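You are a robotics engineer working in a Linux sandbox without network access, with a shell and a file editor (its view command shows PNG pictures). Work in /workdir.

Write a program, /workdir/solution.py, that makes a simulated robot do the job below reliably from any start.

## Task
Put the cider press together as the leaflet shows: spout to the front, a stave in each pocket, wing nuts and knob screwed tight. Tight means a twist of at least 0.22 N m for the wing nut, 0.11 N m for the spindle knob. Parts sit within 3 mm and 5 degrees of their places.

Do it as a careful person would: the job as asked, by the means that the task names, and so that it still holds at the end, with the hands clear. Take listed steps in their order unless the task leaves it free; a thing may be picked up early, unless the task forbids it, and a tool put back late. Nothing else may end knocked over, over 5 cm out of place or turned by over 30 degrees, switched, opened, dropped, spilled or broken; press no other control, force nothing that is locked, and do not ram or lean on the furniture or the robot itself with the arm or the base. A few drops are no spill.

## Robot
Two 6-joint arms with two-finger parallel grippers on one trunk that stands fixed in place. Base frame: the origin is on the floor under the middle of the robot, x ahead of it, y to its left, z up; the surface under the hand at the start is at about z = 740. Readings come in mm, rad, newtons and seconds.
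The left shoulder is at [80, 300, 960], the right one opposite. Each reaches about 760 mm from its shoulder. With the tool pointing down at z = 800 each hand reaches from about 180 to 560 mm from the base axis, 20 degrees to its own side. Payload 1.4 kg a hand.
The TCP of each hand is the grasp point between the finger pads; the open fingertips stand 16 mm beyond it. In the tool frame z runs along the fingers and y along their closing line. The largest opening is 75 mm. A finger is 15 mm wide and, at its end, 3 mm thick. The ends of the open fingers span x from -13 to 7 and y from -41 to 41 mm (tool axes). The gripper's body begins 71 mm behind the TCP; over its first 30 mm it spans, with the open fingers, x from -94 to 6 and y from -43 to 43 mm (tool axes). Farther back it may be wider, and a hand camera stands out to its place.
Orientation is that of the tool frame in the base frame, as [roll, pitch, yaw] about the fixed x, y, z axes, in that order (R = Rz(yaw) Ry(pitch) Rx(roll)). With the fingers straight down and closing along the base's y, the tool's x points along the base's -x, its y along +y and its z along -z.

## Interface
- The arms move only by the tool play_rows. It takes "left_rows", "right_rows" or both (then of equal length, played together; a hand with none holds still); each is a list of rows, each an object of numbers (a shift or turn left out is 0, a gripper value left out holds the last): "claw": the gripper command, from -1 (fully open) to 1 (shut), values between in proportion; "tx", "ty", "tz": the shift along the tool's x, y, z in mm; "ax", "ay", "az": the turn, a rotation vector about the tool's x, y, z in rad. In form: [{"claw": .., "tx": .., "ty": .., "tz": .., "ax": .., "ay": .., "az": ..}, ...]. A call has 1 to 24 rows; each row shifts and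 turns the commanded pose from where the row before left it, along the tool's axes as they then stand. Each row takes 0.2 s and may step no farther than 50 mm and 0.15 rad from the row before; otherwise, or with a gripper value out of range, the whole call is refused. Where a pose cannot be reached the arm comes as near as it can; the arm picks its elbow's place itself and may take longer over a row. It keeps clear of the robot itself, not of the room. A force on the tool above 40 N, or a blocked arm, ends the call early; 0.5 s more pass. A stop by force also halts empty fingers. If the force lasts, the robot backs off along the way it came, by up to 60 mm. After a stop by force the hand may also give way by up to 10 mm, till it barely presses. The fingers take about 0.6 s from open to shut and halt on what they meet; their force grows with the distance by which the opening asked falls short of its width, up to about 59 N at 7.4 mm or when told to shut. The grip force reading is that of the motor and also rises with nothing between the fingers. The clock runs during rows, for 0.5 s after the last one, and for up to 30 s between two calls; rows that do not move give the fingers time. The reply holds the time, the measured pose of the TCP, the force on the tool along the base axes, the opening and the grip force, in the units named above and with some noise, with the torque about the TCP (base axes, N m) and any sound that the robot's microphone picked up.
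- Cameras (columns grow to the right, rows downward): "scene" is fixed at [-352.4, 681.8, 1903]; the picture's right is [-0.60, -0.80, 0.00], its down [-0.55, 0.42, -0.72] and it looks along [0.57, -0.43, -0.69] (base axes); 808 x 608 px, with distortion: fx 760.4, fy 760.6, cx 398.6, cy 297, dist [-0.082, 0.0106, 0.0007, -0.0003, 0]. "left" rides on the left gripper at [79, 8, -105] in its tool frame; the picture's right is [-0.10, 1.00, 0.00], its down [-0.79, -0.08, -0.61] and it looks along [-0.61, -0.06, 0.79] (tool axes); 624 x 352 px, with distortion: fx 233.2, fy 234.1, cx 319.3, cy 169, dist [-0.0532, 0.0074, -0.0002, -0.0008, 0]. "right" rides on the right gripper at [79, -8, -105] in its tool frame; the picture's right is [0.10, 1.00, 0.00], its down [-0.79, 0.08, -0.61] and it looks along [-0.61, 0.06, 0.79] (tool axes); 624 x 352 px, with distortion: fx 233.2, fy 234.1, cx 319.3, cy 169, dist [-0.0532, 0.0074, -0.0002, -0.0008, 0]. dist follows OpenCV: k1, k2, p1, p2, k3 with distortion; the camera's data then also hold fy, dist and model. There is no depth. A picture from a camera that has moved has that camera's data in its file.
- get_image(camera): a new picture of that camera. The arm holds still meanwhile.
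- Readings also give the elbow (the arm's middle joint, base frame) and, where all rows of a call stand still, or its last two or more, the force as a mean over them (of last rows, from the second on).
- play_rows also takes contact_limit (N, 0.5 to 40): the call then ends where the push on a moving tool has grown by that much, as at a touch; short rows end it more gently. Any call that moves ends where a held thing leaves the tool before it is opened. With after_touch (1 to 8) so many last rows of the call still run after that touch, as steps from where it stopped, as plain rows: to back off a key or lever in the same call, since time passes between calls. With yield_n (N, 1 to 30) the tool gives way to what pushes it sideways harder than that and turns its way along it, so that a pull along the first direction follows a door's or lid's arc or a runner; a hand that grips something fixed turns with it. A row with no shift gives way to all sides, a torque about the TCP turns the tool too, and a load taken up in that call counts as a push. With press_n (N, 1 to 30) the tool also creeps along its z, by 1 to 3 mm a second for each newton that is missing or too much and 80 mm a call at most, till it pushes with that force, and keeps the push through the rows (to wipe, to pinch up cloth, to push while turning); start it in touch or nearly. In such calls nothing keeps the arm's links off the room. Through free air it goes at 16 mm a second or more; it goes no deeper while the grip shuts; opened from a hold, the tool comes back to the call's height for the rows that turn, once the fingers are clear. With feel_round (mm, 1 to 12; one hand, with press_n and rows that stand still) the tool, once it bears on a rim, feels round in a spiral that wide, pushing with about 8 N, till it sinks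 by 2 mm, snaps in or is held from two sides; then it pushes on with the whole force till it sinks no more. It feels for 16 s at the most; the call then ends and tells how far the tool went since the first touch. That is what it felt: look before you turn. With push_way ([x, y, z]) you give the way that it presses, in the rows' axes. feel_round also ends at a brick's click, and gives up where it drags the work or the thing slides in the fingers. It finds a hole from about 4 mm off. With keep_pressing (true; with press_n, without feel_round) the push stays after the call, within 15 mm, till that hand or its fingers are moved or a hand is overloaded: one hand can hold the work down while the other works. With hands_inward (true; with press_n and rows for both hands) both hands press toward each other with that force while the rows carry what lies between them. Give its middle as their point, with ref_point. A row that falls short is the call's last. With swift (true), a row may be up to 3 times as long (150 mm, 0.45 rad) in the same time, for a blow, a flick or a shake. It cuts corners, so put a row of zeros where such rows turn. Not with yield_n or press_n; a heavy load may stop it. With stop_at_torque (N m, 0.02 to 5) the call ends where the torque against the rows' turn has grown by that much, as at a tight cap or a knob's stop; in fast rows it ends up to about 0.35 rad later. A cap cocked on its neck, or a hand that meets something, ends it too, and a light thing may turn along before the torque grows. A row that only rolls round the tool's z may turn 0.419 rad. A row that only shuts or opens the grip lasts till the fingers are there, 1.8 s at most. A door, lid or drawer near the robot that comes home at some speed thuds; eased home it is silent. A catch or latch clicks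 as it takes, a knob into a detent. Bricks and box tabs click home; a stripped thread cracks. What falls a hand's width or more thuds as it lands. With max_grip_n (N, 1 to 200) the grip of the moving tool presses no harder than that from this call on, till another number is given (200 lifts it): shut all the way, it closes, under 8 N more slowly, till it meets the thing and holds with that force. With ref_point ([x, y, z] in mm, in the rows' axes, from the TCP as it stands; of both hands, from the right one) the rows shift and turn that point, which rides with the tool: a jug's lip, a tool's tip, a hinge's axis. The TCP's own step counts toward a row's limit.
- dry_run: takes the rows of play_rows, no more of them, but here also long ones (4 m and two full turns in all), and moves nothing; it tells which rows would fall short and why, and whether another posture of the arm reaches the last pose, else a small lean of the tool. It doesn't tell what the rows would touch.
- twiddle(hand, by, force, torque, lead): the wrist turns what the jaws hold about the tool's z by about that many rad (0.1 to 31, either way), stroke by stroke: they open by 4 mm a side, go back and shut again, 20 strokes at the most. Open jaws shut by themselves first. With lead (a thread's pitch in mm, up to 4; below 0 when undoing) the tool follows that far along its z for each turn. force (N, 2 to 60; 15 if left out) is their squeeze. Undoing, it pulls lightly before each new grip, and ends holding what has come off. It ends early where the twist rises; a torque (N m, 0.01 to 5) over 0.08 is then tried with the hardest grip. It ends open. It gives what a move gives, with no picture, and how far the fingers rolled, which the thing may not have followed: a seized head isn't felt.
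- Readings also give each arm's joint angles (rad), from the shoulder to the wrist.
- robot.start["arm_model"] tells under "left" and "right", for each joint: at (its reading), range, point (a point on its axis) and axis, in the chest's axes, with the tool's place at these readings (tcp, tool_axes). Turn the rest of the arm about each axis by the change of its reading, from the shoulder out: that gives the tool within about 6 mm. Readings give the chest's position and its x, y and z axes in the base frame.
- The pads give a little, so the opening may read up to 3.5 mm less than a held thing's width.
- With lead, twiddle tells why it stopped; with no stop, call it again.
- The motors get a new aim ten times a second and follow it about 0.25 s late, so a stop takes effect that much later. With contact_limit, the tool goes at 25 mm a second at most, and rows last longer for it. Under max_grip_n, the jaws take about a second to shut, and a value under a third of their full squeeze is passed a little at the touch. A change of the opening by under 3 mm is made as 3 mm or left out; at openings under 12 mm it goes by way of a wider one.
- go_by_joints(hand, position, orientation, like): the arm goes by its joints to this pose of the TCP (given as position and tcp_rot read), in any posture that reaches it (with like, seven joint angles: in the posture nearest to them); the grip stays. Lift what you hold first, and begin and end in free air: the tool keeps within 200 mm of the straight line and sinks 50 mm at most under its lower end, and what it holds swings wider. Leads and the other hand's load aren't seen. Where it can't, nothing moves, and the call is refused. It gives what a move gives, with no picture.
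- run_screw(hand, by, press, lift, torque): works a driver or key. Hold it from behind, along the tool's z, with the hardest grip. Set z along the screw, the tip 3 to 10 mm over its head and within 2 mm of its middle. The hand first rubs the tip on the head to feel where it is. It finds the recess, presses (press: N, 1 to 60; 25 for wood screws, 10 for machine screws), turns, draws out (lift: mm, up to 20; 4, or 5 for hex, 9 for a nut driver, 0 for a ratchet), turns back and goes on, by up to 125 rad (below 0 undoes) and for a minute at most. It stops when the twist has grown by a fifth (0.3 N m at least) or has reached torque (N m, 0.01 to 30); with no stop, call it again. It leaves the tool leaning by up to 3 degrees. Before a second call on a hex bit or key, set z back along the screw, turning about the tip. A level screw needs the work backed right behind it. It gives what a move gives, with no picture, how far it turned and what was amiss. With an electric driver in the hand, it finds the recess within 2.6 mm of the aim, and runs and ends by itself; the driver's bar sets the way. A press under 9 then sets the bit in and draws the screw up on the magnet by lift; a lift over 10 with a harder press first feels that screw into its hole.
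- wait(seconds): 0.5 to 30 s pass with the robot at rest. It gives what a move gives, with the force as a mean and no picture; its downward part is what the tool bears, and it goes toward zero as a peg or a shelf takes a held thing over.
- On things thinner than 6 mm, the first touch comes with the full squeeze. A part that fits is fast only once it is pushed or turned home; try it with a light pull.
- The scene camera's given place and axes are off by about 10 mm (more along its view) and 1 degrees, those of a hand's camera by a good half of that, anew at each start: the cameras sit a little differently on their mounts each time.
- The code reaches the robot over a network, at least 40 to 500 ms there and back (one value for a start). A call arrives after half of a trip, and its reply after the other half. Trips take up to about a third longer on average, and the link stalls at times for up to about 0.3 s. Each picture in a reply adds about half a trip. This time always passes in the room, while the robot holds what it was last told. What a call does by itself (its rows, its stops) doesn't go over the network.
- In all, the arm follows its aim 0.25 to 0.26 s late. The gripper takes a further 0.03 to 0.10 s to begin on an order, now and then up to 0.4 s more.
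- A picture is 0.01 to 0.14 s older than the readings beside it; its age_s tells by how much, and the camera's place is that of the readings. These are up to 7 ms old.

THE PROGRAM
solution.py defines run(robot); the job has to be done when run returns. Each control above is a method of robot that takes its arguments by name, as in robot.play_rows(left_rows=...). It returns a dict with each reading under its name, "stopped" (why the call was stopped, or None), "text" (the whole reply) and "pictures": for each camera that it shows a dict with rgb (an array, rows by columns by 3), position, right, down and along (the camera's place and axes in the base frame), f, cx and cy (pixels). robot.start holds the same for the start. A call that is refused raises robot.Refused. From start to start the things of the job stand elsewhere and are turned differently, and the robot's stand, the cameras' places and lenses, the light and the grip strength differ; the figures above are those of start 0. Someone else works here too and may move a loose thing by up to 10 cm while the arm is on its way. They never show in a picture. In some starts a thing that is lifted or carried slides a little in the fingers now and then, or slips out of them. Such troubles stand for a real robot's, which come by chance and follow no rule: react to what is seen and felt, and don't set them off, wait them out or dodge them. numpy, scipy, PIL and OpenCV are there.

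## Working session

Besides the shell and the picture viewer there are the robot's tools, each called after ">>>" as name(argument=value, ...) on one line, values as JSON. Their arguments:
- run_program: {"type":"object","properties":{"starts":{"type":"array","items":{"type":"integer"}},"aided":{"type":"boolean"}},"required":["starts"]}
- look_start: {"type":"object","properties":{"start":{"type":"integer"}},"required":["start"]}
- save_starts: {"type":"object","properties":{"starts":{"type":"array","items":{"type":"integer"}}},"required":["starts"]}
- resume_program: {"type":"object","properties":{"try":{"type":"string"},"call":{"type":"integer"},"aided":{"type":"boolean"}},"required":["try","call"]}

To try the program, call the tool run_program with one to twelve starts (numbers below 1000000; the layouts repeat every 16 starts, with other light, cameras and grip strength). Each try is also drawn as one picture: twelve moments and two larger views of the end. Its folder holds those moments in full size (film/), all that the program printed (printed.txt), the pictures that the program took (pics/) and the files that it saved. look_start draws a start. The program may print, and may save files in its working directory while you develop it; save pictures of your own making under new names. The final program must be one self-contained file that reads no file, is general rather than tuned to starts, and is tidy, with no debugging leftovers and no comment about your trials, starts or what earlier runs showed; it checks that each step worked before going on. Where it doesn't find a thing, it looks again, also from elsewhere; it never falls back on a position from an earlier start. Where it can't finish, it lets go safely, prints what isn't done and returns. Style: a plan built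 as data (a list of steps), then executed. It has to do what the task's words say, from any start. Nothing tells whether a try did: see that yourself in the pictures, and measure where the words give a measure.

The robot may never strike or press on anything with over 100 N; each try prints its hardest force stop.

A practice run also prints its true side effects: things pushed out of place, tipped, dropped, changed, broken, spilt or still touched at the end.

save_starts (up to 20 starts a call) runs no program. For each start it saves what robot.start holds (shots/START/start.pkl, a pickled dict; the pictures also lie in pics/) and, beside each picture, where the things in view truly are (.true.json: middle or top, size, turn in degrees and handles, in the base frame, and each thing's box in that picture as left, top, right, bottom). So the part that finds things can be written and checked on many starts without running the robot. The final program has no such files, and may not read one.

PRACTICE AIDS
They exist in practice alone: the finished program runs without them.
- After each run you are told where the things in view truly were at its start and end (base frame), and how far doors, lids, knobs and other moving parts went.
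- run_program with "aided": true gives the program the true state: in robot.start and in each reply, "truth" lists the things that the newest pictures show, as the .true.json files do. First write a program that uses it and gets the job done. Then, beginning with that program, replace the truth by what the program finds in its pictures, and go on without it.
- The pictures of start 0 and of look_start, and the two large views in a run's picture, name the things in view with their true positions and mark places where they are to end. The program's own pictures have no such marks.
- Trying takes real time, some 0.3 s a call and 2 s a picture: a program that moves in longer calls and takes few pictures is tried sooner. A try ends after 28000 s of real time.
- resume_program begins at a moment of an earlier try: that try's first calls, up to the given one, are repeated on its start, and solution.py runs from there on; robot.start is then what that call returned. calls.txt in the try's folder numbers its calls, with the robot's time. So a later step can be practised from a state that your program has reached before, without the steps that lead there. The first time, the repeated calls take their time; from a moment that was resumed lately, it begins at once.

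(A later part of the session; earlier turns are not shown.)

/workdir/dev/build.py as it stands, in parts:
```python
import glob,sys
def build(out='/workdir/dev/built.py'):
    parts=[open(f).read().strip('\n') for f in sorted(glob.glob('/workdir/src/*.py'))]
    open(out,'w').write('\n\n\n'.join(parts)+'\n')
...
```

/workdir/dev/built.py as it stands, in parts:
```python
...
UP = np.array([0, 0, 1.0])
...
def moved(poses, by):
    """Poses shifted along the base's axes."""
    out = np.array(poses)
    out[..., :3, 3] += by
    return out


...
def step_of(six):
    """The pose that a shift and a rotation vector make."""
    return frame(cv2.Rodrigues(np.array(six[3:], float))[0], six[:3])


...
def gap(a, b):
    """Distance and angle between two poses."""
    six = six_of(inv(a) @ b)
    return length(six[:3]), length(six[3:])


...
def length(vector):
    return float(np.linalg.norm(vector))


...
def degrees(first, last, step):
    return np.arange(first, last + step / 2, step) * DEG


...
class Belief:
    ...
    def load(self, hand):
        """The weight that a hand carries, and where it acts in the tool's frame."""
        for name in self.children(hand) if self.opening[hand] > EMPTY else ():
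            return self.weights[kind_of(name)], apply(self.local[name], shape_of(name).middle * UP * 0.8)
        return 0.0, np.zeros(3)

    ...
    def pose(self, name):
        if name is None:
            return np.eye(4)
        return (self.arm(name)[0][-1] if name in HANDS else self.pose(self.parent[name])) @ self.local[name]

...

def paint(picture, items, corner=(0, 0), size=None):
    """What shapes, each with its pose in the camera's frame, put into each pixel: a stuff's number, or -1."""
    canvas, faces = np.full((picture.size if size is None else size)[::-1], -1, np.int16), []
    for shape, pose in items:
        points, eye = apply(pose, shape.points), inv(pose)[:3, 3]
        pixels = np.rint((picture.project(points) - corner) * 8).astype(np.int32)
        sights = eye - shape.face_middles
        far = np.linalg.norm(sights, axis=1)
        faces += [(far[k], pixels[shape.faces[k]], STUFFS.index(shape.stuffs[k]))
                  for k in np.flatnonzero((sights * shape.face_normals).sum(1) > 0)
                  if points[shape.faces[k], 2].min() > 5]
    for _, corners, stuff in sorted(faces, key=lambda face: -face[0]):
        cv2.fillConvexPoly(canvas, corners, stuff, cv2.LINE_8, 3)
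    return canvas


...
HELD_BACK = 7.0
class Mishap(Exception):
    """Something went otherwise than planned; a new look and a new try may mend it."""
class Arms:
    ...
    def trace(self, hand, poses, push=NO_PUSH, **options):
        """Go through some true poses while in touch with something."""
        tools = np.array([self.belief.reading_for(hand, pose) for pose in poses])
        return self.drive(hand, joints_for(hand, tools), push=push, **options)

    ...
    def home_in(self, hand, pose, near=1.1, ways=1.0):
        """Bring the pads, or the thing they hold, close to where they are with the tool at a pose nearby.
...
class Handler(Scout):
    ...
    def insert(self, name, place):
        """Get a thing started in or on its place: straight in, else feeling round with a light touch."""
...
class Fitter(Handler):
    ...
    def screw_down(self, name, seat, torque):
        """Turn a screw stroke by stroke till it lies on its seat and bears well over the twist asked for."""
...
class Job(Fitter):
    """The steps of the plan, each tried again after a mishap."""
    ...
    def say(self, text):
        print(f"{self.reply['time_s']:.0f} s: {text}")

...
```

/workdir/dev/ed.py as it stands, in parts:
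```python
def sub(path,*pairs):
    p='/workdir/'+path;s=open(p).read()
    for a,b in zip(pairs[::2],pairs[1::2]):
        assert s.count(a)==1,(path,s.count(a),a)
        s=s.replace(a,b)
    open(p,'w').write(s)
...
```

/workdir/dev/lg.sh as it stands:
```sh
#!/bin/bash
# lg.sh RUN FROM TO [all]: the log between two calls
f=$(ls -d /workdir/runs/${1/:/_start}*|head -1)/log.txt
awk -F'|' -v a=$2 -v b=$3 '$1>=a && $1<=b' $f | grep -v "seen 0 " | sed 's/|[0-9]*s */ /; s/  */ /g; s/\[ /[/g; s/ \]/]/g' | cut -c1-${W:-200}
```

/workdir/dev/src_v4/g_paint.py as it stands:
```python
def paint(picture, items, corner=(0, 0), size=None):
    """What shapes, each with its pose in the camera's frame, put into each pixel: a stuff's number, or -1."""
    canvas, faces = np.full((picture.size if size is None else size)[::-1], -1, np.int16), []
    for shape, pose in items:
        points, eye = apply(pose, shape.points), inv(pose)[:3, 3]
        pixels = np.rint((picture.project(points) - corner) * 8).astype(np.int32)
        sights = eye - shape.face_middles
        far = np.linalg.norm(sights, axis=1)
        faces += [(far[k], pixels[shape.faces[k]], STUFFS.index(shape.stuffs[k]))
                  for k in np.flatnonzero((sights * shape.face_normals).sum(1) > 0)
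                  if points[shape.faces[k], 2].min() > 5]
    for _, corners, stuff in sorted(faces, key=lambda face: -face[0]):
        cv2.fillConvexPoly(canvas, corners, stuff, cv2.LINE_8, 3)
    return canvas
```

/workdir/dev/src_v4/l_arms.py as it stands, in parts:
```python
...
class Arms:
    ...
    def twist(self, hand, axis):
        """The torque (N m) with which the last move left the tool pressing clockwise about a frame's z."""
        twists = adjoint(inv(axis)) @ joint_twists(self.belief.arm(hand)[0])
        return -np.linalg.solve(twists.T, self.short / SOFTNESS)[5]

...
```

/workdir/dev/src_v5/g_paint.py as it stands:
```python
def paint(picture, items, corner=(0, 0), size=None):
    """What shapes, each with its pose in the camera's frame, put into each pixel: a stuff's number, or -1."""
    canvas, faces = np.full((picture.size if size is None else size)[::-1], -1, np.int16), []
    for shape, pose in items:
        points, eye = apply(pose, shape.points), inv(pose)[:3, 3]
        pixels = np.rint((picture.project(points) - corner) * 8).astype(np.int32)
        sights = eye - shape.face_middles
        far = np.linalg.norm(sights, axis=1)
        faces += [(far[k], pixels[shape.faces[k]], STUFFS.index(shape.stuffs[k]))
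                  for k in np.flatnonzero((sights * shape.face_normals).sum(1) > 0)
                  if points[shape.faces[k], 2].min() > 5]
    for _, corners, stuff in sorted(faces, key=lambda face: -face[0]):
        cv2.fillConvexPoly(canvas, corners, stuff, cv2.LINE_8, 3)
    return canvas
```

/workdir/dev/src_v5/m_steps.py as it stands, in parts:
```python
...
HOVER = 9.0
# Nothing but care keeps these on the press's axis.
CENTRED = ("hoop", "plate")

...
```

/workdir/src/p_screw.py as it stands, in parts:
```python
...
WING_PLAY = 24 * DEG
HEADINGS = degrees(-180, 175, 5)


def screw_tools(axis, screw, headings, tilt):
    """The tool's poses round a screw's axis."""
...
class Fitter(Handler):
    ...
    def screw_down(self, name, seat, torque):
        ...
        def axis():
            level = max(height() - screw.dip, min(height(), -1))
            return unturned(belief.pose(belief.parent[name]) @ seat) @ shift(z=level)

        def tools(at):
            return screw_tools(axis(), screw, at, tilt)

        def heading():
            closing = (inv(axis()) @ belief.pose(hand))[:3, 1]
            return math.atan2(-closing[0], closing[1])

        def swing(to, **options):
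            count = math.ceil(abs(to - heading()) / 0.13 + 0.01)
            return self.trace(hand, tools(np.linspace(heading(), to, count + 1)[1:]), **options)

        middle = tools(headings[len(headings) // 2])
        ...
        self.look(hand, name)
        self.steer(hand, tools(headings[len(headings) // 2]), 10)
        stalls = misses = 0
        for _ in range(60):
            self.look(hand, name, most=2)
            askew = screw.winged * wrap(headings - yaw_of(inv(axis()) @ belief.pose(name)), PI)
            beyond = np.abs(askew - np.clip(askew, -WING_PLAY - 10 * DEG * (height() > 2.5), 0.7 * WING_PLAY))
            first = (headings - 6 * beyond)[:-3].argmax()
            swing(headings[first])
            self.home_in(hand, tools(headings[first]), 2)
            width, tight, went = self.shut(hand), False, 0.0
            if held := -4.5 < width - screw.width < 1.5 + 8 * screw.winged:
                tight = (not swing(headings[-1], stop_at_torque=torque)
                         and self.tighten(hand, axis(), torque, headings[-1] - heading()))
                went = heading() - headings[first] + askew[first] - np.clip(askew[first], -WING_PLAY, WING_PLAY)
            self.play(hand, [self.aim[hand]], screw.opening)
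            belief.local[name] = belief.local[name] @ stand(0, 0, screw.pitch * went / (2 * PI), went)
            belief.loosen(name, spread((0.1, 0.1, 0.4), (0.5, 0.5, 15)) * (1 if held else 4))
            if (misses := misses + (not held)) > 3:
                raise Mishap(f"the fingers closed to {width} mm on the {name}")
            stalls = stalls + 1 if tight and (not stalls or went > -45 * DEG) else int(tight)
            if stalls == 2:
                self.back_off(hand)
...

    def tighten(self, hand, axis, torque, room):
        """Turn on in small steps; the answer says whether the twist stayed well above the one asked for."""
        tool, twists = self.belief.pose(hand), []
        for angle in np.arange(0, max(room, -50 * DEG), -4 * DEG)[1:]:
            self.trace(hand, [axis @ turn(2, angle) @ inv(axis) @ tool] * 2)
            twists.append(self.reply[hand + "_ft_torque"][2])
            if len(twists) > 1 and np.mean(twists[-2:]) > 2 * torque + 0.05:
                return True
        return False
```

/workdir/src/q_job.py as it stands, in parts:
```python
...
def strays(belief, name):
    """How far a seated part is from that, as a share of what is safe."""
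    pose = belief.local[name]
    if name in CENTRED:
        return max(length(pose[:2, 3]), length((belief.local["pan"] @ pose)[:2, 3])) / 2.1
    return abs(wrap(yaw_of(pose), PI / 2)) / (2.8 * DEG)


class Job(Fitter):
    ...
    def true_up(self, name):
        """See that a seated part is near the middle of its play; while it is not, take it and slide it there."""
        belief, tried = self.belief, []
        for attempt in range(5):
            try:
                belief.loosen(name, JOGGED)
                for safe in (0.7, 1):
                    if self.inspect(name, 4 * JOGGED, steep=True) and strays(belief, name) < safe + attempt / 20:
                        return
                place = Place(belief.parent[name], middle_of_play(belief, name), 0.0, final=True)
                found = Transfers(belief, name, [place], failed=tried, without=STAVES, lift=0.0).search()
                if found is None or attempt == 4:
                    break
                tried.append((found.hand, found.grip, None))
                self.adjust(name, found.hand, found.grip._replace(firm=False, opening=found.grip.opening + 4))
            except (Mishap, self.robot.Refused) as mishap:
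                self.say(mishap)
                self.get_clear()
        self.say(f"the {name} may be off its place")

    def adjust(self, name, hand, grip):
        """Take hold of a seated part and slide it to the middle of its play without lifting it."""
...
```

View /workdir/view/a.png

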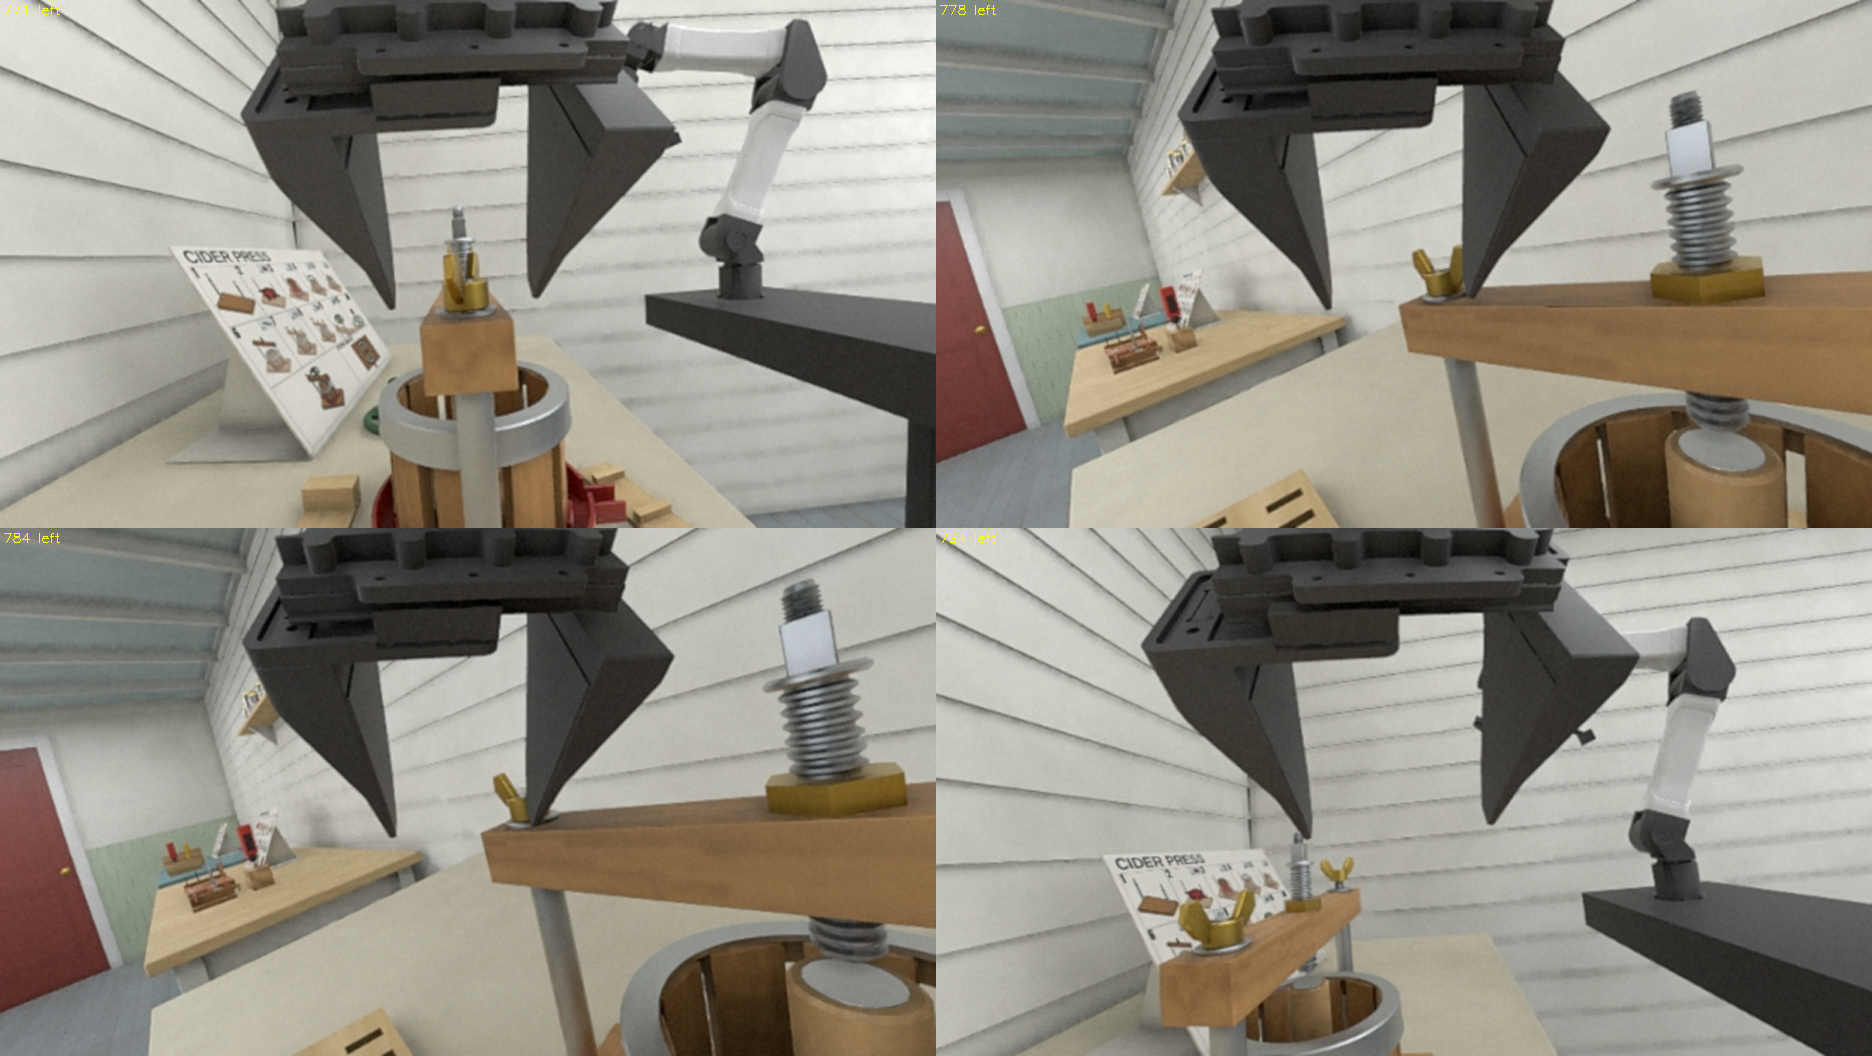

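```bash
cd /workdir; for d in runs/05[23]_*; do echo $d $(stat -c %y $(ls $d/v*.pkl 2>/dev/null| head -1) 2>/dev/null | cut -c12-19) $(stat -c %y $d/log.txt 2>/dev/null| cut -c12-19) $(grep CHECKPOINT $d/log.txt 2>/dev/null | tail -1); done; ls runs/053_start155; grep -h "ADJUST plate" runs/*/log.txt | wc -l;  grep -A60 "ADJUST plate" runs/05*/log.txt | grep -E "ADJUST plate|TRUED plate|MISHAP"; W=200 dev/lg.sh 053:172 946 966 | grep -vE "lag|sup"; free -m
```

```text
runs/052_start148 13:34:18 15:04:12 1245|5416s CHECKPOINT 19 rss 566 cpu 364
runs/052_start149 13:33:52 15:16:43 1305|6193s CHECKPOINT 19 rss 558 cpu 402
runs/052_start150 13:33:53 15:09:30 1180|5762s CHECKPOINT 19 rss 543 cpu 412
runs/052_start151 13:34:33 15:12:58 1092|5938s CHECKPOINT 19 rss 561 cpu 506
runs/052_start152 13:33:53 15:06:54 1202|5601s CHECKPOINT 19 rss 558 cpu 392
runs/052_start154 13:34:37 15:00:48 1074|5203s CHECKPOINT 19 rss 569 cpu 359
runs/052_start156 13:33:51 14:58:38 1123|5105s CHECKPOINT 19 rss 562 cpu 317
runs/053_start146 15:36:53 17:03:49 1170|5234s CHECKPOINT 21 rss 473 cpu 536
runs/053_start147 15:36:44 17:05:59 1155|5371s CHECKPOINT 21 rss 469 cpu 347
runs/053_start153 15:36:24 17:09:16 1394|5585s CHECKPOINT 21 rss 478 cpu 433
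runs/053_start155 15:36:28 16:23:33 584|2718s CHECKPOINT 15 rss 468 cpu 310
runs/053_start157 15:36:24 17:10:02 1347|5634s CHECKPOINT 21 rss 473 cpu 406
runs/053_start158 15:36:24 17:00:34 1188|5070s CHECKPOINT 21 rss 470 cpu 425
runs/053_start172 15:36:51 17:07:58 1207|5484s CHECKPOINT 21 rss 470 cpu 350
c0019.pkl
c0073.pkl
c0109.pkl
c0141.pkl
c0185.pkl
c0219.pkl
c0274.pkl
c0308.pkl
c0338.pkl
c0364.pkl
c0387.pkl
c0444.pkl
c0480.pkl
c0521.pkl
c0548.pkl
c0584.pkl
log.txt
p0005.pkl
p0007.pkl
p0009.pkl
p0011.pkl
p0013.pkl
p0015.pkl
p0017.pkl
p0018.pkl
p0021.pkl
p0023.pkl
p0030.pkl
p0033.pkl
p0038.pkl
p0041.pkl
p0043.pkl
p0048.pkl
p0052.pkl
p0054.pkl
p0056.pkl
p0068.pkl
p0072.pkl
p0076.pkl
p0078.pkl
p0083.pkl
p0089.pkl
p0091.pkl
p0093.pkl
p0101.pkl
p0105.pkl
p0108.pkl
p0112.pkl
p0114.pkl
p0120.pkl
p0123.pkl
p0125.pkl
p0128.pkl
p0136.pkl
p0140.pkl
p0143.pkl
p0145.pkl
p0150.pkl
p0153.pkl
p0155.pkl
p0157.pkl
p0168.pkl
p0172.pkl
p0180.pkl
p0184.pkl
p0190.pkl
p0192.pkl
p0201.pkl
p0203.pkl
p0205.pkl
p0208.pkl
p0214.pkl
p0218.pkl
p0223.pkl
p0225.pkl
p0238.pkl
p0240.pkl
p0242.pkl
p0244.pkl
p0246.pkl
p0249.pkl
p0260.pkl
p0262.pkl
p0270.pkl
p0273.pkl
p0276.pkl
p0278.pkl
p0284.pkl
p0288.pkl
p0290.pkl
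p0295.pkl
p0300.pkl
p0304.pkl
p0307.pkl
p0310.pkl
p0312.pkl
p0319.pkl
p0323.pkl
p0325.pkl
p0328.pkl
p0333.pkl
p0337.pkl
p0340.pkl
p0342.pkl
p0347.pkl
p0349.pkl
p0351.pkl
p0355.pkl
p0359.pkl
p0363.pkl
p0366.pkl
p0368.pkl
p0373.pkl
p0375.pkl
p0377.pkl
p0378.pkl
p0382.pkl
p0386.pkl
p0390.pkl
p0392.pkl
p0396.pkl
p0401.pkl
p0403.pkl
p0405.pkl
p0407.pkl
p0409.pkl
p0417.pkl
p0422.pkl
p0424.pkl
p0429.pkl
p0435.pkl
p0438.pkl
p0441.pkl
p0443.pkl
p0447.pkl
p0449.pkl
p0454.pkl
p0457.pkl
p0459.pkl
p0461.pkl
p0468.pkl
p0472.pkl
p0475.pkl
p0477.pkl
p0479.pkl
p0483.pkl
p0485.pkl
p0490.pkl
p0494.pkl
p0496.pkl
p0499.pkl
p0510.pkl
p0514.pkl
p0516.pkl
p0520.pkl
p0525.pkl
p0527.pkl
p0531.pkl
p0533.pkl
p0535.pkl
p0537.pkl
p0544.pkl
p0547.pkl
p0553.pkl
p0555.pkl
p0560.pkl
p0562.pkl
p0564.pkl
p0566.pkl
p0569.pkl
p0576.pkl
p0579.pkl
p0583.pkl
p0586.pkl
p0588.pkl
p0594.pkl
p0596.pkl
p0598.pkl
p0600.pkl
p0608.pkl
p0612.pkl
p0615.pkl
pics
printed.txt
solution.py
v0005.pkl
v0007.pkl
v0009.pkl
v0011.pkl
v0013.pkl
v0015.pkl
v0017.pkl
v0018.pkl
v0021.pkl
v0023.pkl
v0030.pkl
v0033.pkl
v0038.pkl
v0041.pkl
v0043.pkl
v0048.pkl
v0052.pkl
v0054.pkl
v0056.pkl
v0068.pkl
v0072.pkl
v0076.pkl
v0078.pkl
v0083.pkl
v0089.pkl
v0091.pkl
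v0093.pkl
v0101.pkl
v0105.pkl
v0108.pkl
v0112.pkl
v0114.pkl
v0120.pkl
v0123.pkl
v0125.pkl
v0128.pkl
v0136.pkl
v0140.pkl
v0143.pkl
v0145.pkl
v0150.pkl
v0153.pkl
v0155.pkl
v0157.pkl
v0168.pkl
v0172.pkl
v0180.pkl
v0184.pkl
v0190.pkl
v0192.pkl
v0201.pkl
v0203.pkl
v0205.pkl
v0208.pkl
v0214.pkl
v0218.pkl
v0223.pkl
v0225.pkl
v0238.pkl
v0240.pkl
v0242.pkl
v0244.pkl
v0246.pkl
v0249.pkl
v0260.pkl
v0262.pkl
v0270.pkl
v0273.pkl
v0276.pkl
v0278.pkl
v0284.pkl
v0288.pkl
v0290.pkl
v0295.pkl
v0300.pkl
v0304.pkl
v0307.pkl
v0310.pkl
v0312.pkl
v0319.pkl
v0323.pkl
v0325.pkl
v0328.pkl
v0333.pkl
v0337.pkl
v0340.pkl
v0342.pkl
v0347.pkl
v0349.pkl
v0351.pkl
v0355.pkl
v0359.pkl
v0363.pkl
v0366.pkl
v0368.pkl
v0373.pkl
v0375.pkl
v0377.pkl
v0378.pkl
v0382.pkl
v0386.pkl
v0390.pkl
v0392.pkl
v0396.pkl
v0401.pkl
v0403.pkl
v0405.pkl
v0407.pkl
v0409.pkl
v0417.pkl
v0422.pkl
v0424.pkl
v0429.pkl
v0435.pkl
v0438.pkl
v0441.pkl
v0443.pkl
v0447.pkl
v0449.pkl
v0454.pkl
v0457.pkl
v0459.pkl
v0461.pkl
v0468.pkl
v0472.pkl
v0475.pkl
v0477.pkl
v0479.pkl
v0483.pkl
v0485.pkl
v0490.pkl
v0494.pkl
v0496.pkl
v0499.pkl
v0510.pkl
v0514.pkl
v0516.pkl
v0520.pkl
v0525.pkl
v0527.pkl
v0531.pkl
v0533.pkl
v0535.pkl
v0537.pkl
v0544.pkl
v0547.pkl
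v0553.pkl
v0555.pkl
v0560.pkl
v0562.pkl
v0564.pkl
v0566.pkl
v0569.pkl
v0576.pkl
v0579.pkl
v0583.pkl
v0586.pkl
v0588.pkl
v0594.pkl
v0596.pkl
v0598.pkl
v0600.pkl
v0608.pkl
v0612.pkl
v0615.pkl
9
runs/050_start117/log.txt:492|19s ADJUST plate left tilt 37 at [ 4.3 -2.  21. ] strays 2.28
runs/050_start117/log.txt-518|118s TRUED plate [-1.  -0.4 48.1] [-0.6 -1.1 22.3] yaw 28.0
runs/050_start117/log.txt:549|281s ADJUST plate left tilt 36 at [ 0.2 -1.6 21.5] strays 0.79
runs/050_start117/log.txt-564|350s TRUED plate [-0.3  0.1 48.7] [-0.  -0.7 22.8] yaw 29.9
runs/051_start133/log.txt:597|3134s ADJUST plate left tilt 35 at [ 1.1  2.1 21.7] strays 1.13
runs/051_start133/log.txt-621|3226s TRUED plate [ 0.6  1.1 48.8] [ 0.8  1.1 23. ] yaw 31.5
runs/051_start141/log.txt:483|2670s ADJUST plate left tilt 30 at [ 0.5 -1.4 21.9] strays 1.29
runs/051_start141/log.txt-511|2805s TRUED plate [ 0.5  0.6 48.2] [ 0.8  1.6 22.3] yaw 14.2
runs/051_start143/log.txt:424|2304s ADJUST plate right tilt 25 at [-2.3  1.2 21.7] strays 1.47
runs/051_start143/log.txt-446|2401s TRUED plate [-0.5  0.4 49. ] [ 0.1  0.3 23. ] yaw 43.4
runs/051_start145/log.txt:451|2594s ADJUST plate left tilt 20 at [ 1.2  2.3 21.6] strays 1.25
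runs/051_start145/log.txt-472|2681s TRUED plate [-0.3  0.5 48.8] [ 0.3  1.1 22.7] yaw 32.1
946 play 1 l [498.5 158.9 963.1] F[-0.4 0.7 -0.4] T[0.02, 0.03, 0.01] w57.5
948 play 23 l [493.1 147.8 963.6] F[0.4 0.7 -0.3] T[-0.02, 0.01, -0.02] w57.5
949 play 2 l [492.4 147.5 964.3] F[-1.7 1.6 -0.3] T[0.01, 0.03, -0.01] w57.5
950 play 2 l [492.3 146. 963.6] F[0. 0.2 0.2] T[-0.02, 0.05, -0.03] w57.5
951 play 2 l [491.1 145.2 963.5] F[1.1 -0.8 0.2] T[-0.05, 0.02, -0.04] w57.5
952 play 1 l [492.9 145. 964.8] F[2.3 -2.1 2.3] T[0.07, 0.55, 1.46] w20.0
953 play 24 {'stop_at_torque': 0.22} l [492.3 146.3 965.2] F[1.2 1. 1.] T[-0.43, 0.33, 0.69] w17.6 stopped in row 3 (left hand): the torque grew by the amount asked; the commanded pose is now the meas
954 play 2 l [492.5 147. 965.8] F[1.4 -2.7 3.5] T[-0.29, 0.19, 1.22] w17.9
955 play 2 l [492.3 147.2 965.9] F[-1.7 -3. 1.8] T[-0.23, 0.02, 1.6] w18.2
955 TIGHT True
956 play 1 l [492.2 149.3 966.5] F[-1.2 0. -0.8] T[-0.07, -0.01, 0.0] w58.2
958 play 4 l [493.6 146.6 964.7] F[-1.1 2.1 -0.5] T[-0.02, -0.02, 0.01] w58.2
959 play 4 l [492.3 147.2 965.4] F[-1.4 1.4 0.] T[-0.02, -0.02, -0.02] w58.2
960 play 4 l [491.9 145. 965.] F[1.4 0.2 0.6] T[-0.02, -0.02, -0.01] w58.2
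961 play 1 l [493.3 142.8 964.9] F[0.4 -2.4 1.4] T[0.36, 0.54, 0.95] w24.1
962 play 24 {'stop_at_torque': 0.22} l [492.9 143.6 965.9] F[-2.7 -0.6 2.3] T[-0.03, 0.76, 1.46] w20.9 stopped in row 2 (left hand): the torque grew by the amount asked; the commanded pose is now the 
963 play 2 l [492.9 144.1 966.3] F[2.4 -4.4 3.3] T[0.06, 0.71, 2.0] w21.0
964 play 2 l [492.8 144.1 966.8] F[0.7 -5.2 3.5] T[0.03, 0.5, 2.43] w21.8
964 TIGHT True
965 play 1 l [491.3 145.8 967.] F[-1. 1.7 0.] T[-0.05, 0.07, 0.03] w57.8
966 play 7 l [484.1 138.5 1014.] F[0.7 0.3 0.5] T[0.02, 0.02, -0.04] w57.8
               total        used        free      shared  buff/cache   available
Mem:            3984         394        3276          13         578        3590
Swap:              0           0           0
```

```bash
cd /workdir; W=150 dev/lg.sh 053:147 350 395 | grep -vE "lag|(base|pan|yoke|plate|stave .|washer .|rack|wheel|cradle|rest|nut .|knob) (ok|NO)"; grep -E "MISHAP|TRUED" runs/053_start155/log.txt | cut -c1-120
```

```text
350 play 6 l [435. 38.2 984.4] F[-0.5 0.9 -0.2] T[0.05, 0.0, -0.01] w75.1
351 L hoop ok sup 0.73 seen 343 sur 6 [-0.8 0.3 0.8] [-0. 0.2 -0.8]
351 ADJUST hoop right tilt 20 at [-3.8 1.9 86.4] strays 2.17
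352 play 21 l [291.4 349.6 1088.] F[1. -0.3 0.4] T[0.01, 0.02, 0.01] w75.1
352 travel right
353 play 24 r [385.5 13.9 922.3] F[-0.9 -1.8 -1.1] T[0.04, 0.03, -0.01] w26.2
354 R hoop ok sup 0.67 seen 437 sur 2 [0.2 -0.6 -0.2] [-0.4 -0.1 0.6]
355 play 4 r [387.3 17.2 896.3] F[0.5 0.1 -0.2] T[-0.01, 0.04, 0.05] w26.2
356 R hoop ok sup 0.65 seen 504 sur 1 [0. -0.5 0.1] [-0.2 -0. -0.1]
357 play 3 r [390.4 21.8 884.5] F[0.5 0.5 3.8] T[-0.07, 0.01, 0.04] w26.2
358 play 2 r [391.4 22.1 883.9] F[-1.9 -2.9 5.9] T[-0.08, -0.02, 0.04] w26.2
359 play 2 r [392.5 22.3 883.6] F[-1.5 -0.3 8.4] T[-0.03, 0.0, -0.02] w26.2
359 MISHAP the hand is held back on its way to the hoop
360 play 6 r [386.5 14.6 924.6] F[-0.6 0.2 -0.7] T[0.01, -0.02, -0.01] w26.2
360 INSPECT hoop
361 play 22 l [558. 148.8 972.6] F[-9.3 0.9 -2.6] T[-0.02, -0.03, -0.03] w75.1
362 L hoop ok sup 0.62 seen 213 sur 2 [-0.9 1.8 0.1] [0. 0.3 0.]
362 INSPECT hoop
363 play 24 l [318.3 103.2 985.4] F[0. 0.6 0.3] T[0.0, 0.04, 0.03] w75.1
364 play 1 l [318.3 103.2 985.4] F[0. -1.3 0.5] T[0.04, 0.01, -0.02] w75.1
365 L hoop ok sup 0.73 seen 201 sur 2 [-0.5 -0.7 -0.] [-0. 0.1 0.2]
365 ADJUST hoop left tilt 20 at [-3.9 2. 85.9] strays 2.23
366 play 23 r [293.4 -348.7 1087.3] F[1. 0.8 1.1] T[-0.04, -0.01, 0.0] w26.2
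366 travel left
367 play 15 l [384.9 7.9 928.4] F[-1. 1.3 -0.9] T[-0.01, 0.01, 0.0] w27.0
368 L hoop ok sup 0.68 seen 432 sur 2 [-0.1 -0.3 0.5] [0.3 0.3 1.]
369 play 4 l [380.7 1.7 901.7] F[0.1 0. 1.8] T[-0.04, -0.02, -0.03] w27.0
370 L hoop ok sup 0.65 seen 470 sur 0 [-0.2 -0. -0.] [-0. 0. 0.2]
371 play 4 l [379.8 -4.4 889.6] F[-0.1 -0.4 4.4] T[0.02, -0.06, -0.04] w27.0
372 play 2 l [381.6 -4.2 888.8] F[-3.6 1.8 6.] T[0.05, -0.07, 0.04] w27.0
373 play 2 l [382.1 -4.2 888.5] F[-2.6 0.6 8.8] T[0.09, -0.09, 0.05] w27.0
373 MISHAP the hand is held back on its way to the hoop
374 play 6 l [382.7 4.2 927.4] F[0.2 -0.9 -0.4] T[-0.04, -0.02, 0.0] w27.0
374 INSPECT hoop
375 play 24 l [346.1 53.6 962.4] F[-1.5 1.1 -0.1] T[0.0, -0.04, -0.08] w75.1
376 play 8 l [355.8 61.6 965.1] F[0.9 -0.8 -1.2] T[0.0, -0.02, -0.04] w75.1
377 L hoop ok sup 0.68 seen 414 sur 1 [0.2 -0.1 0.4] [0.2 0.1 0.1]
377 INSPECT hoop
378 play 24 l [419.7 45. 983.5] F[4.8 -2.9 1.7] T[0.03, 0.07, -0.03] w75.1
379 play 6 l [434.5 38. 983.1] F[-1.6 0.9 -1.8] T[0.02, -0.01, 0.02] w75.1
380 L hoop ok sup 0.73 seen 345 sur 6 [-0.5 0.6 0.7] [0. 0.1 -0.1]
380 ADJUST hoop right tilt 20 at [-4. 2. 86.4] strays 2.25
381 play 21 l [290.7 349.2 1088.] F[0.7 0.2 0.5] T[0.0, 0.02, -0.04] w75.1
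381 travel right
382 play 22 r [385.7 -5. 919.8] F[-1.1 -2. -1.] T[-0.02, -0.02, -0.01] w26.2
383 R hoop ok sup 0.67 seen 451 sur 2 [0.8 -0.3 -0.4] [-0.2 -0.2 0.4]
384 play 4 r [386.5 -0.9 895.6] F[0.2 -0.5 0.7] T[-0.01, 0.0, 0.01] w26.2
385 R hoop ok sup 0.63 seen 507 sur 1 [0.1 -0.4 -0.1] [-0.1 -0.1 -0.1]
386 play 3 r [389.8 5.2 876.3] F[0.3 0.5 1.1] T[-0.01, 0.0, -0.01] w26.2
387 play 1 r [389.1 4.4 874.] F[-3.6 -3.2 -1.1] T[-0.02, -0.09, -0.06] w26.2
388 play 1 r [388.7 4.7 874.2] F[2.9 0.7 1.7] T[0.05, -0.01, -0.03] w26.2
389 play 1 r [388.1 4.8 874.] F[3.1 0.5 -0.8] T[-0.05, 0.03, -0.01] w26.5
390 play 1 r [388. 4.8 873.7] F[2.1 0.6 0.1] T[0.01, 0.01, 0.02] w26.5
391 play 1 r [388. 4.8 873.7] F[2.9 1.3 0.4] T[-0.02, 0.06, -0.01] w26.5
392 play 1 r [387.9 4.8 873.7] F[0.8 -0.9 -0.7] T[0.03, 0.0, 0.0] w26.5
393 play 1 r [387.1 4.6 873.6] F[2.8 -0.4 0.5] T[-0.03, 0.07, -0.03] w13.8
394 R hoop ok sup 0.68 seen 550 sur 16 [0.4 0. 1.8] [0.1 -0.3 -0.4]
394 slide [3.9 -0.6 -0.]
395 play 2 r [389.5 3.6 873.2] F[-1.9 -2.2 0.8] T[0.02, 0.09, -0.03] w13.8
240|1305s MISHAP the stave 7 has shifted in the fingers
397|1919s MISHAP the hoop has slipped out of the fingers
443|2121s TRUED hoop [ -1.7  -0.7 112. ] [-1.8 -0.2 86.1] yaw 30.6
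475|2230s TRUED plate [ 0.8 -0.  47.7] [ 0.8  0.5 21.8] yaw 30.2
479|2243s TRUED hoop [ -1.4  -0.4 112.1] [-1.5  0.1 86.1] yaw 31.0
520|2423s TRUED hoop [ -1.9  -0.8 112.2] [-2.  -0.3 86.2] yaw 31.1
605|2795s MISHAP the nut 2 has slipped out of the fingers
```

```bash
cd /workdir; python - <<'E'
import sys;sys.path.insert(0,'/workdir/dev')
from ed import *
sub('src/m_steps.py','''# Nothing but care keeps these on the press's axis.
CENTRED = ("hoop", "plate")''','''# Nothing but care keeps these on the press's axis: how far from it they may be seen.
CENTRED = {"hoop": 2.1, "plate": 1.8}''')
sub('src/q_job.py',"length((belief.local[\"pan\"] @ pose)[:2, 3])) / 2.1","length((belief.local[\"pan\"] @ pose)[:2, 3])) / CENTRED[name]",
'''                self.adjust(name, found.hand, found.grip._replace(firm=False, opening=found.grip.opening + 4))
''','''                opening = found.grip.opening + 4 + 2 * min(gap(belief.local[name], place.pose)[0], 4)
                self.adjust(name, found.hand, found.grip._replace(firm=False, opening=opening))
''')
sub('src/p_screw.py',
'''        def swing(to, **options):
            count = math.ceil(abs(to - heading()) / 0.13 + 0.01)
            return self.trace(hand, tools(np.linspace(heading(), to, count + 1)[1:]), **options)
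''','''        def swing(to, lift=0.0, **options):
            count = math.ceil(abs(to - heading()) / 0.13 + 0.01)
            lifts = lift * np.minimum(np.arange(count)[::-1, None] / 2, 1) * UP
            return self.trace(hand, moved(tools(np.linspace(heading(), to, count + 1)[1:]), lifts), **options)
''',
'''            swing(headings[first])
            self.home_in(hand, tools(headings[first]), 2)
''','''            if not (swing(headings[first], SWING_LIFT) and self.home_in(hand, tools(headings[first]), 2)):
                raise Mishap(f"the hand is held back at the {name}")
''',
'''                tight = (not swing(headings[-1], stop_at_torque=torque)
                         and self.tighten(hand, axis(), torque, headings[-1] - heading()))
''','''                tight = self.twist(hand) > 2 * torque + 0.3 or (
                    not swing(headings[-1], stop_at_torque=torque)
                    and self.tighten(hand, axis(), torque, headings[-1] - heading()))
''',
'''    def tighten(self, hand, axis, torque, room):
''','''    def twist(self, hand):
        """The torque with which a hand turns a screw clockwise."""
        return self.reply[hand + "_ft_torque"][2]

    def tighten(self, hand, axis, torque, room):
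''',
'''twists.append(self.reply[hand + "_ft_torque"][2])''','''twists.append(self.twist(hand))''',
'''HEADINGS = degrees(-180, 175, 5)
''','''HEADINGS = degrees(-180, 175, 5)
# The open fingers swing back this much higher, so that their tips pass over what the screw sits on.
SWING_LIFT = 4.0
''')
E
python dev/build.py; sed -n 56,90p src/p_screw.py; grep -h "out of reach" runs/05[23]*/log.txt | cut -c1-260 | head; grep -hE "play .* stopped" runs/05[23]*/log.txt | grep -vE "torque grew|left the tool|force on the tool" | cut -c1-240 | head
```

```text
            closing = (inv(axis()) @ belief.pose(hand))[:3, 1]
            return math.atan2(-closing[0], closing[1])

        def swing(to, lift=0.0, **options):
            count = math.ceil(abs(to - heading()) / 0.13 + 0.01)
            lifts = lift * np.minimum(np.arange(count)[::-1, None] / 2, 1) * UP
            return self.trace(hand, moved(tools(np.linspace(heading(), to, count + 1)[1:]), lifts), **options)

        middle = tools(headings[len(headings) // 2])
        self.make_way(hand, tools(headings), screw.opening)
        self.travel(hand, belief.joints_to_read(hand, moved(middle, 35 * way_out(middle))), screw.opening)
        self.look(hand, name)
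        self.steer(hand, tools(headings[len(headings) // 2]), 10)
        stalls = misses = 0
        for _ in range(60):
            self.look(hand, name, most=2)
            askew = screw.winged * wrap(headings - yaw_of(inv(axis()) @ belief.pose(name)), PI)
            beyond = np.abs(askew - np.clip(askew, -WING_PLAY - 10 * DEG * (height() > 2.5), 0.7 * WING_PLAY))
            first = (headings - 6 * beyond)[:-3].argmax()
            if not (swing(headings[first], SWING_LIFT) and self.home_in(hand, tools(headings[first]), 2)):
                raise Mishap(f"the hand is held back at the {name}")
            width, tight, went = self.shut(hand), False, 0.0
            if held := -4.5 < width - screw.width < 1.5 + 8 * screw.winged:
                tight = self.twist(hand) > 2 * torque + 0.3 or (
                    not swing(headings[-1], stop_at_torque=torque)
                    and self.tighten(hand, axis(), torque, headings[-1] - heading()))
                went = heading() - headings[first] + askew[first] - np.clip(askew[first], -WING_PLAY, WING_PLAY)
            self.play(hand, [self.aim[hand]], screw.opening)
            belief.local[name] = belief.local[name] @ stand(0, 0, screw.pitch * went / (2 * PI), went)
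            belief.loosen(name, spread((0.1, 0.1, 0.4), (0.5, 0.5, 15)) * (1 if held else 4))
            if (misses := misses + (not held)) > 3:
                raise Mishap(f"the fingers closed to {width} mm on the {name}")
            stalls = stalls + 1 if tight and (not stalls or went > -45 * DEG) else int(tight)
            if stalls == 2:
                self.back_off(hand)
778|4009s     play 13  r [483.3  -4.2 979.9] F[-1.6 -2.2  1.2] T[0.11, -0.03, 0.07] w44.6 right hand out of reach, approached as far as the arm can: row 8 (row 8: the arm would meet the other arm; short by 1.0 mm and 0.087 rad)
795|3700s     play 1  r [496.2 -62.2 953.3] F[-0.6 -1.   0.2] T[0.01, -0.03, 0.01] w58.4 right hand out of reach, approached as far as the arm can: row 1 (row 1: the arm can't take that pose from this posture; short by 0.0 mm and 0.052 rad)
```

```bash
cd /workdir; python - <<'E'
import sys;sys.path.insert(0,'/workdir/dev')
from ed import *
sub('src/p_screw.py',
'''            if not (swing(headings[first], SWING_LIFT) and self.home_in(hand, tools(headings[first]), 2)):
''','''            swing(headings[first], SWING_LIFT)
            self.home_in(hand, tools(headings[first]), 2)
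            if gap(belief.pose(hand), tools(headings[first]))[0] > HELD_BACK:
''')
sub('src/g_paint.py','def paint(','''# ---------------------------------------------------------------- painting shapes


def paint(''')
E
python dev/build.py; python dev/build.py solution.py; awk 'length>120' solution.py; wc solution.py; grep -nE "truth|debug|open\(|pickle|TODO|start [0-9]" solution.py; cp -r src dev/src_v6
cat > dev/t90.py <<'E'
"""Offline: screw_down and true_up with a fake robot that follows its aim exactly, and no pictures."""
import sys,pickle,glob;sys.path.insert(0,'/workdir/dev')
import built as S
from built import *
n,k,d=pickle.load(open('/workdir/runs/053_start157/c0594.pkl','rb'))
job=Job.__new__(Job);job.__dict__.update(d)
class R:
    Refused=ValueError;n=0
    def play_rows(s,**k):
        h='left' if 'left_rows' in k else 'right';rows=k[h+'_rows'];T=job.aim[h] if not hasattr(s,h) else getattr(s,h);r=dict(job.reply);zs=[]
        for row in rows:
            T=T@step_of([row[a] for a in ('tx','ty','tz','ax','ay','az')]);zs.append(T[2,3])
            if 'claw' in row:r[h+'_grip_width']=max((1-row['claw'])*37.5,17)
        setattr(s,h,T);s.n+=1
        r[h+'_position']=T[:3,3];r[h+'_tcp_rot']=Rotation.from_matrix(T[:3,:3]).as_euler('xyz');r['stopped']=None;r['text']='';r[h+'_ft_torque']=[0,0,0.9 if s.n>14 and r[h+'_grip_width']<20 else 0]
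        print(s.n,h,len(rows),np.round(zs,1)[[0,1%len(zs),len(zs)//2,-1]],r[h+'_grip_width'],[a for a in k if 'rows' not in a]);return r
job.robot=R();job.look=lambda *a,**k:None
name,seat=job.started[-1];job.screw_down(name,seat,0.22);job.say('done')
E
OMP_NUM_THREADS=1 timeout 300 python dev/t90.py | tail -40
```

```text
  2894  18910 154385 solution.py
1 right 24 [ 988.4  994.  1055.3 1086.3] 74.9 []
2 right 2 [1086.3 1086.3 1086.3 1086.3] 74.9 []
3 left 7 [1026.9 1022.6 1014.3 1011.3] 58.0 []
4 left 5 [1000.6  993.6  986.6  979.6] 58.0 []
5 left 14 [991.9 987.8 984.1 976.6] 58.0 []
6 left 1 [976.6 976.6 976.6 976.6] 17 []
7 left 23 [980.  981.2 982.9 972.5] 17 ['stop_at_torque']
8 left 1 [972.5 972.5 972.5 972.5] 58.0 []
9 left 23 [979.5 981.  987.1 975.9] 58.0 []
10 left 1 [975.9 975.9 975.9 975.9] 17 []
11 left 23 [979.3 980.5 982.3 971.9] 17 ['stop_at_torque']
12 left 1 [971.9 971.9 971.9 971.9] 58.0 []
13 left 9 [978.7 980.1 982.2 981.4] 58.0 []
14 left 1 [979.1 979.1 979.1 979.1] 58.0 []
15 left 1 [979.1 979.1 979.1 979.1] 17 []
16 left 1 [979.1 979.1 979.1 979.1] 58.0 []
17 left 1 [980.5 980.5 980.5 980.5] 58.0 []
18 left 1 [980.5 980.5 980.5 980.5] 17 []
19 left 1 [980.5 980.5 980.5 980.5] 58.0 []
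20 left 6 [ 996.1 1007.2 1029.4 1029.4] 58.0 []
1237 s: done
```

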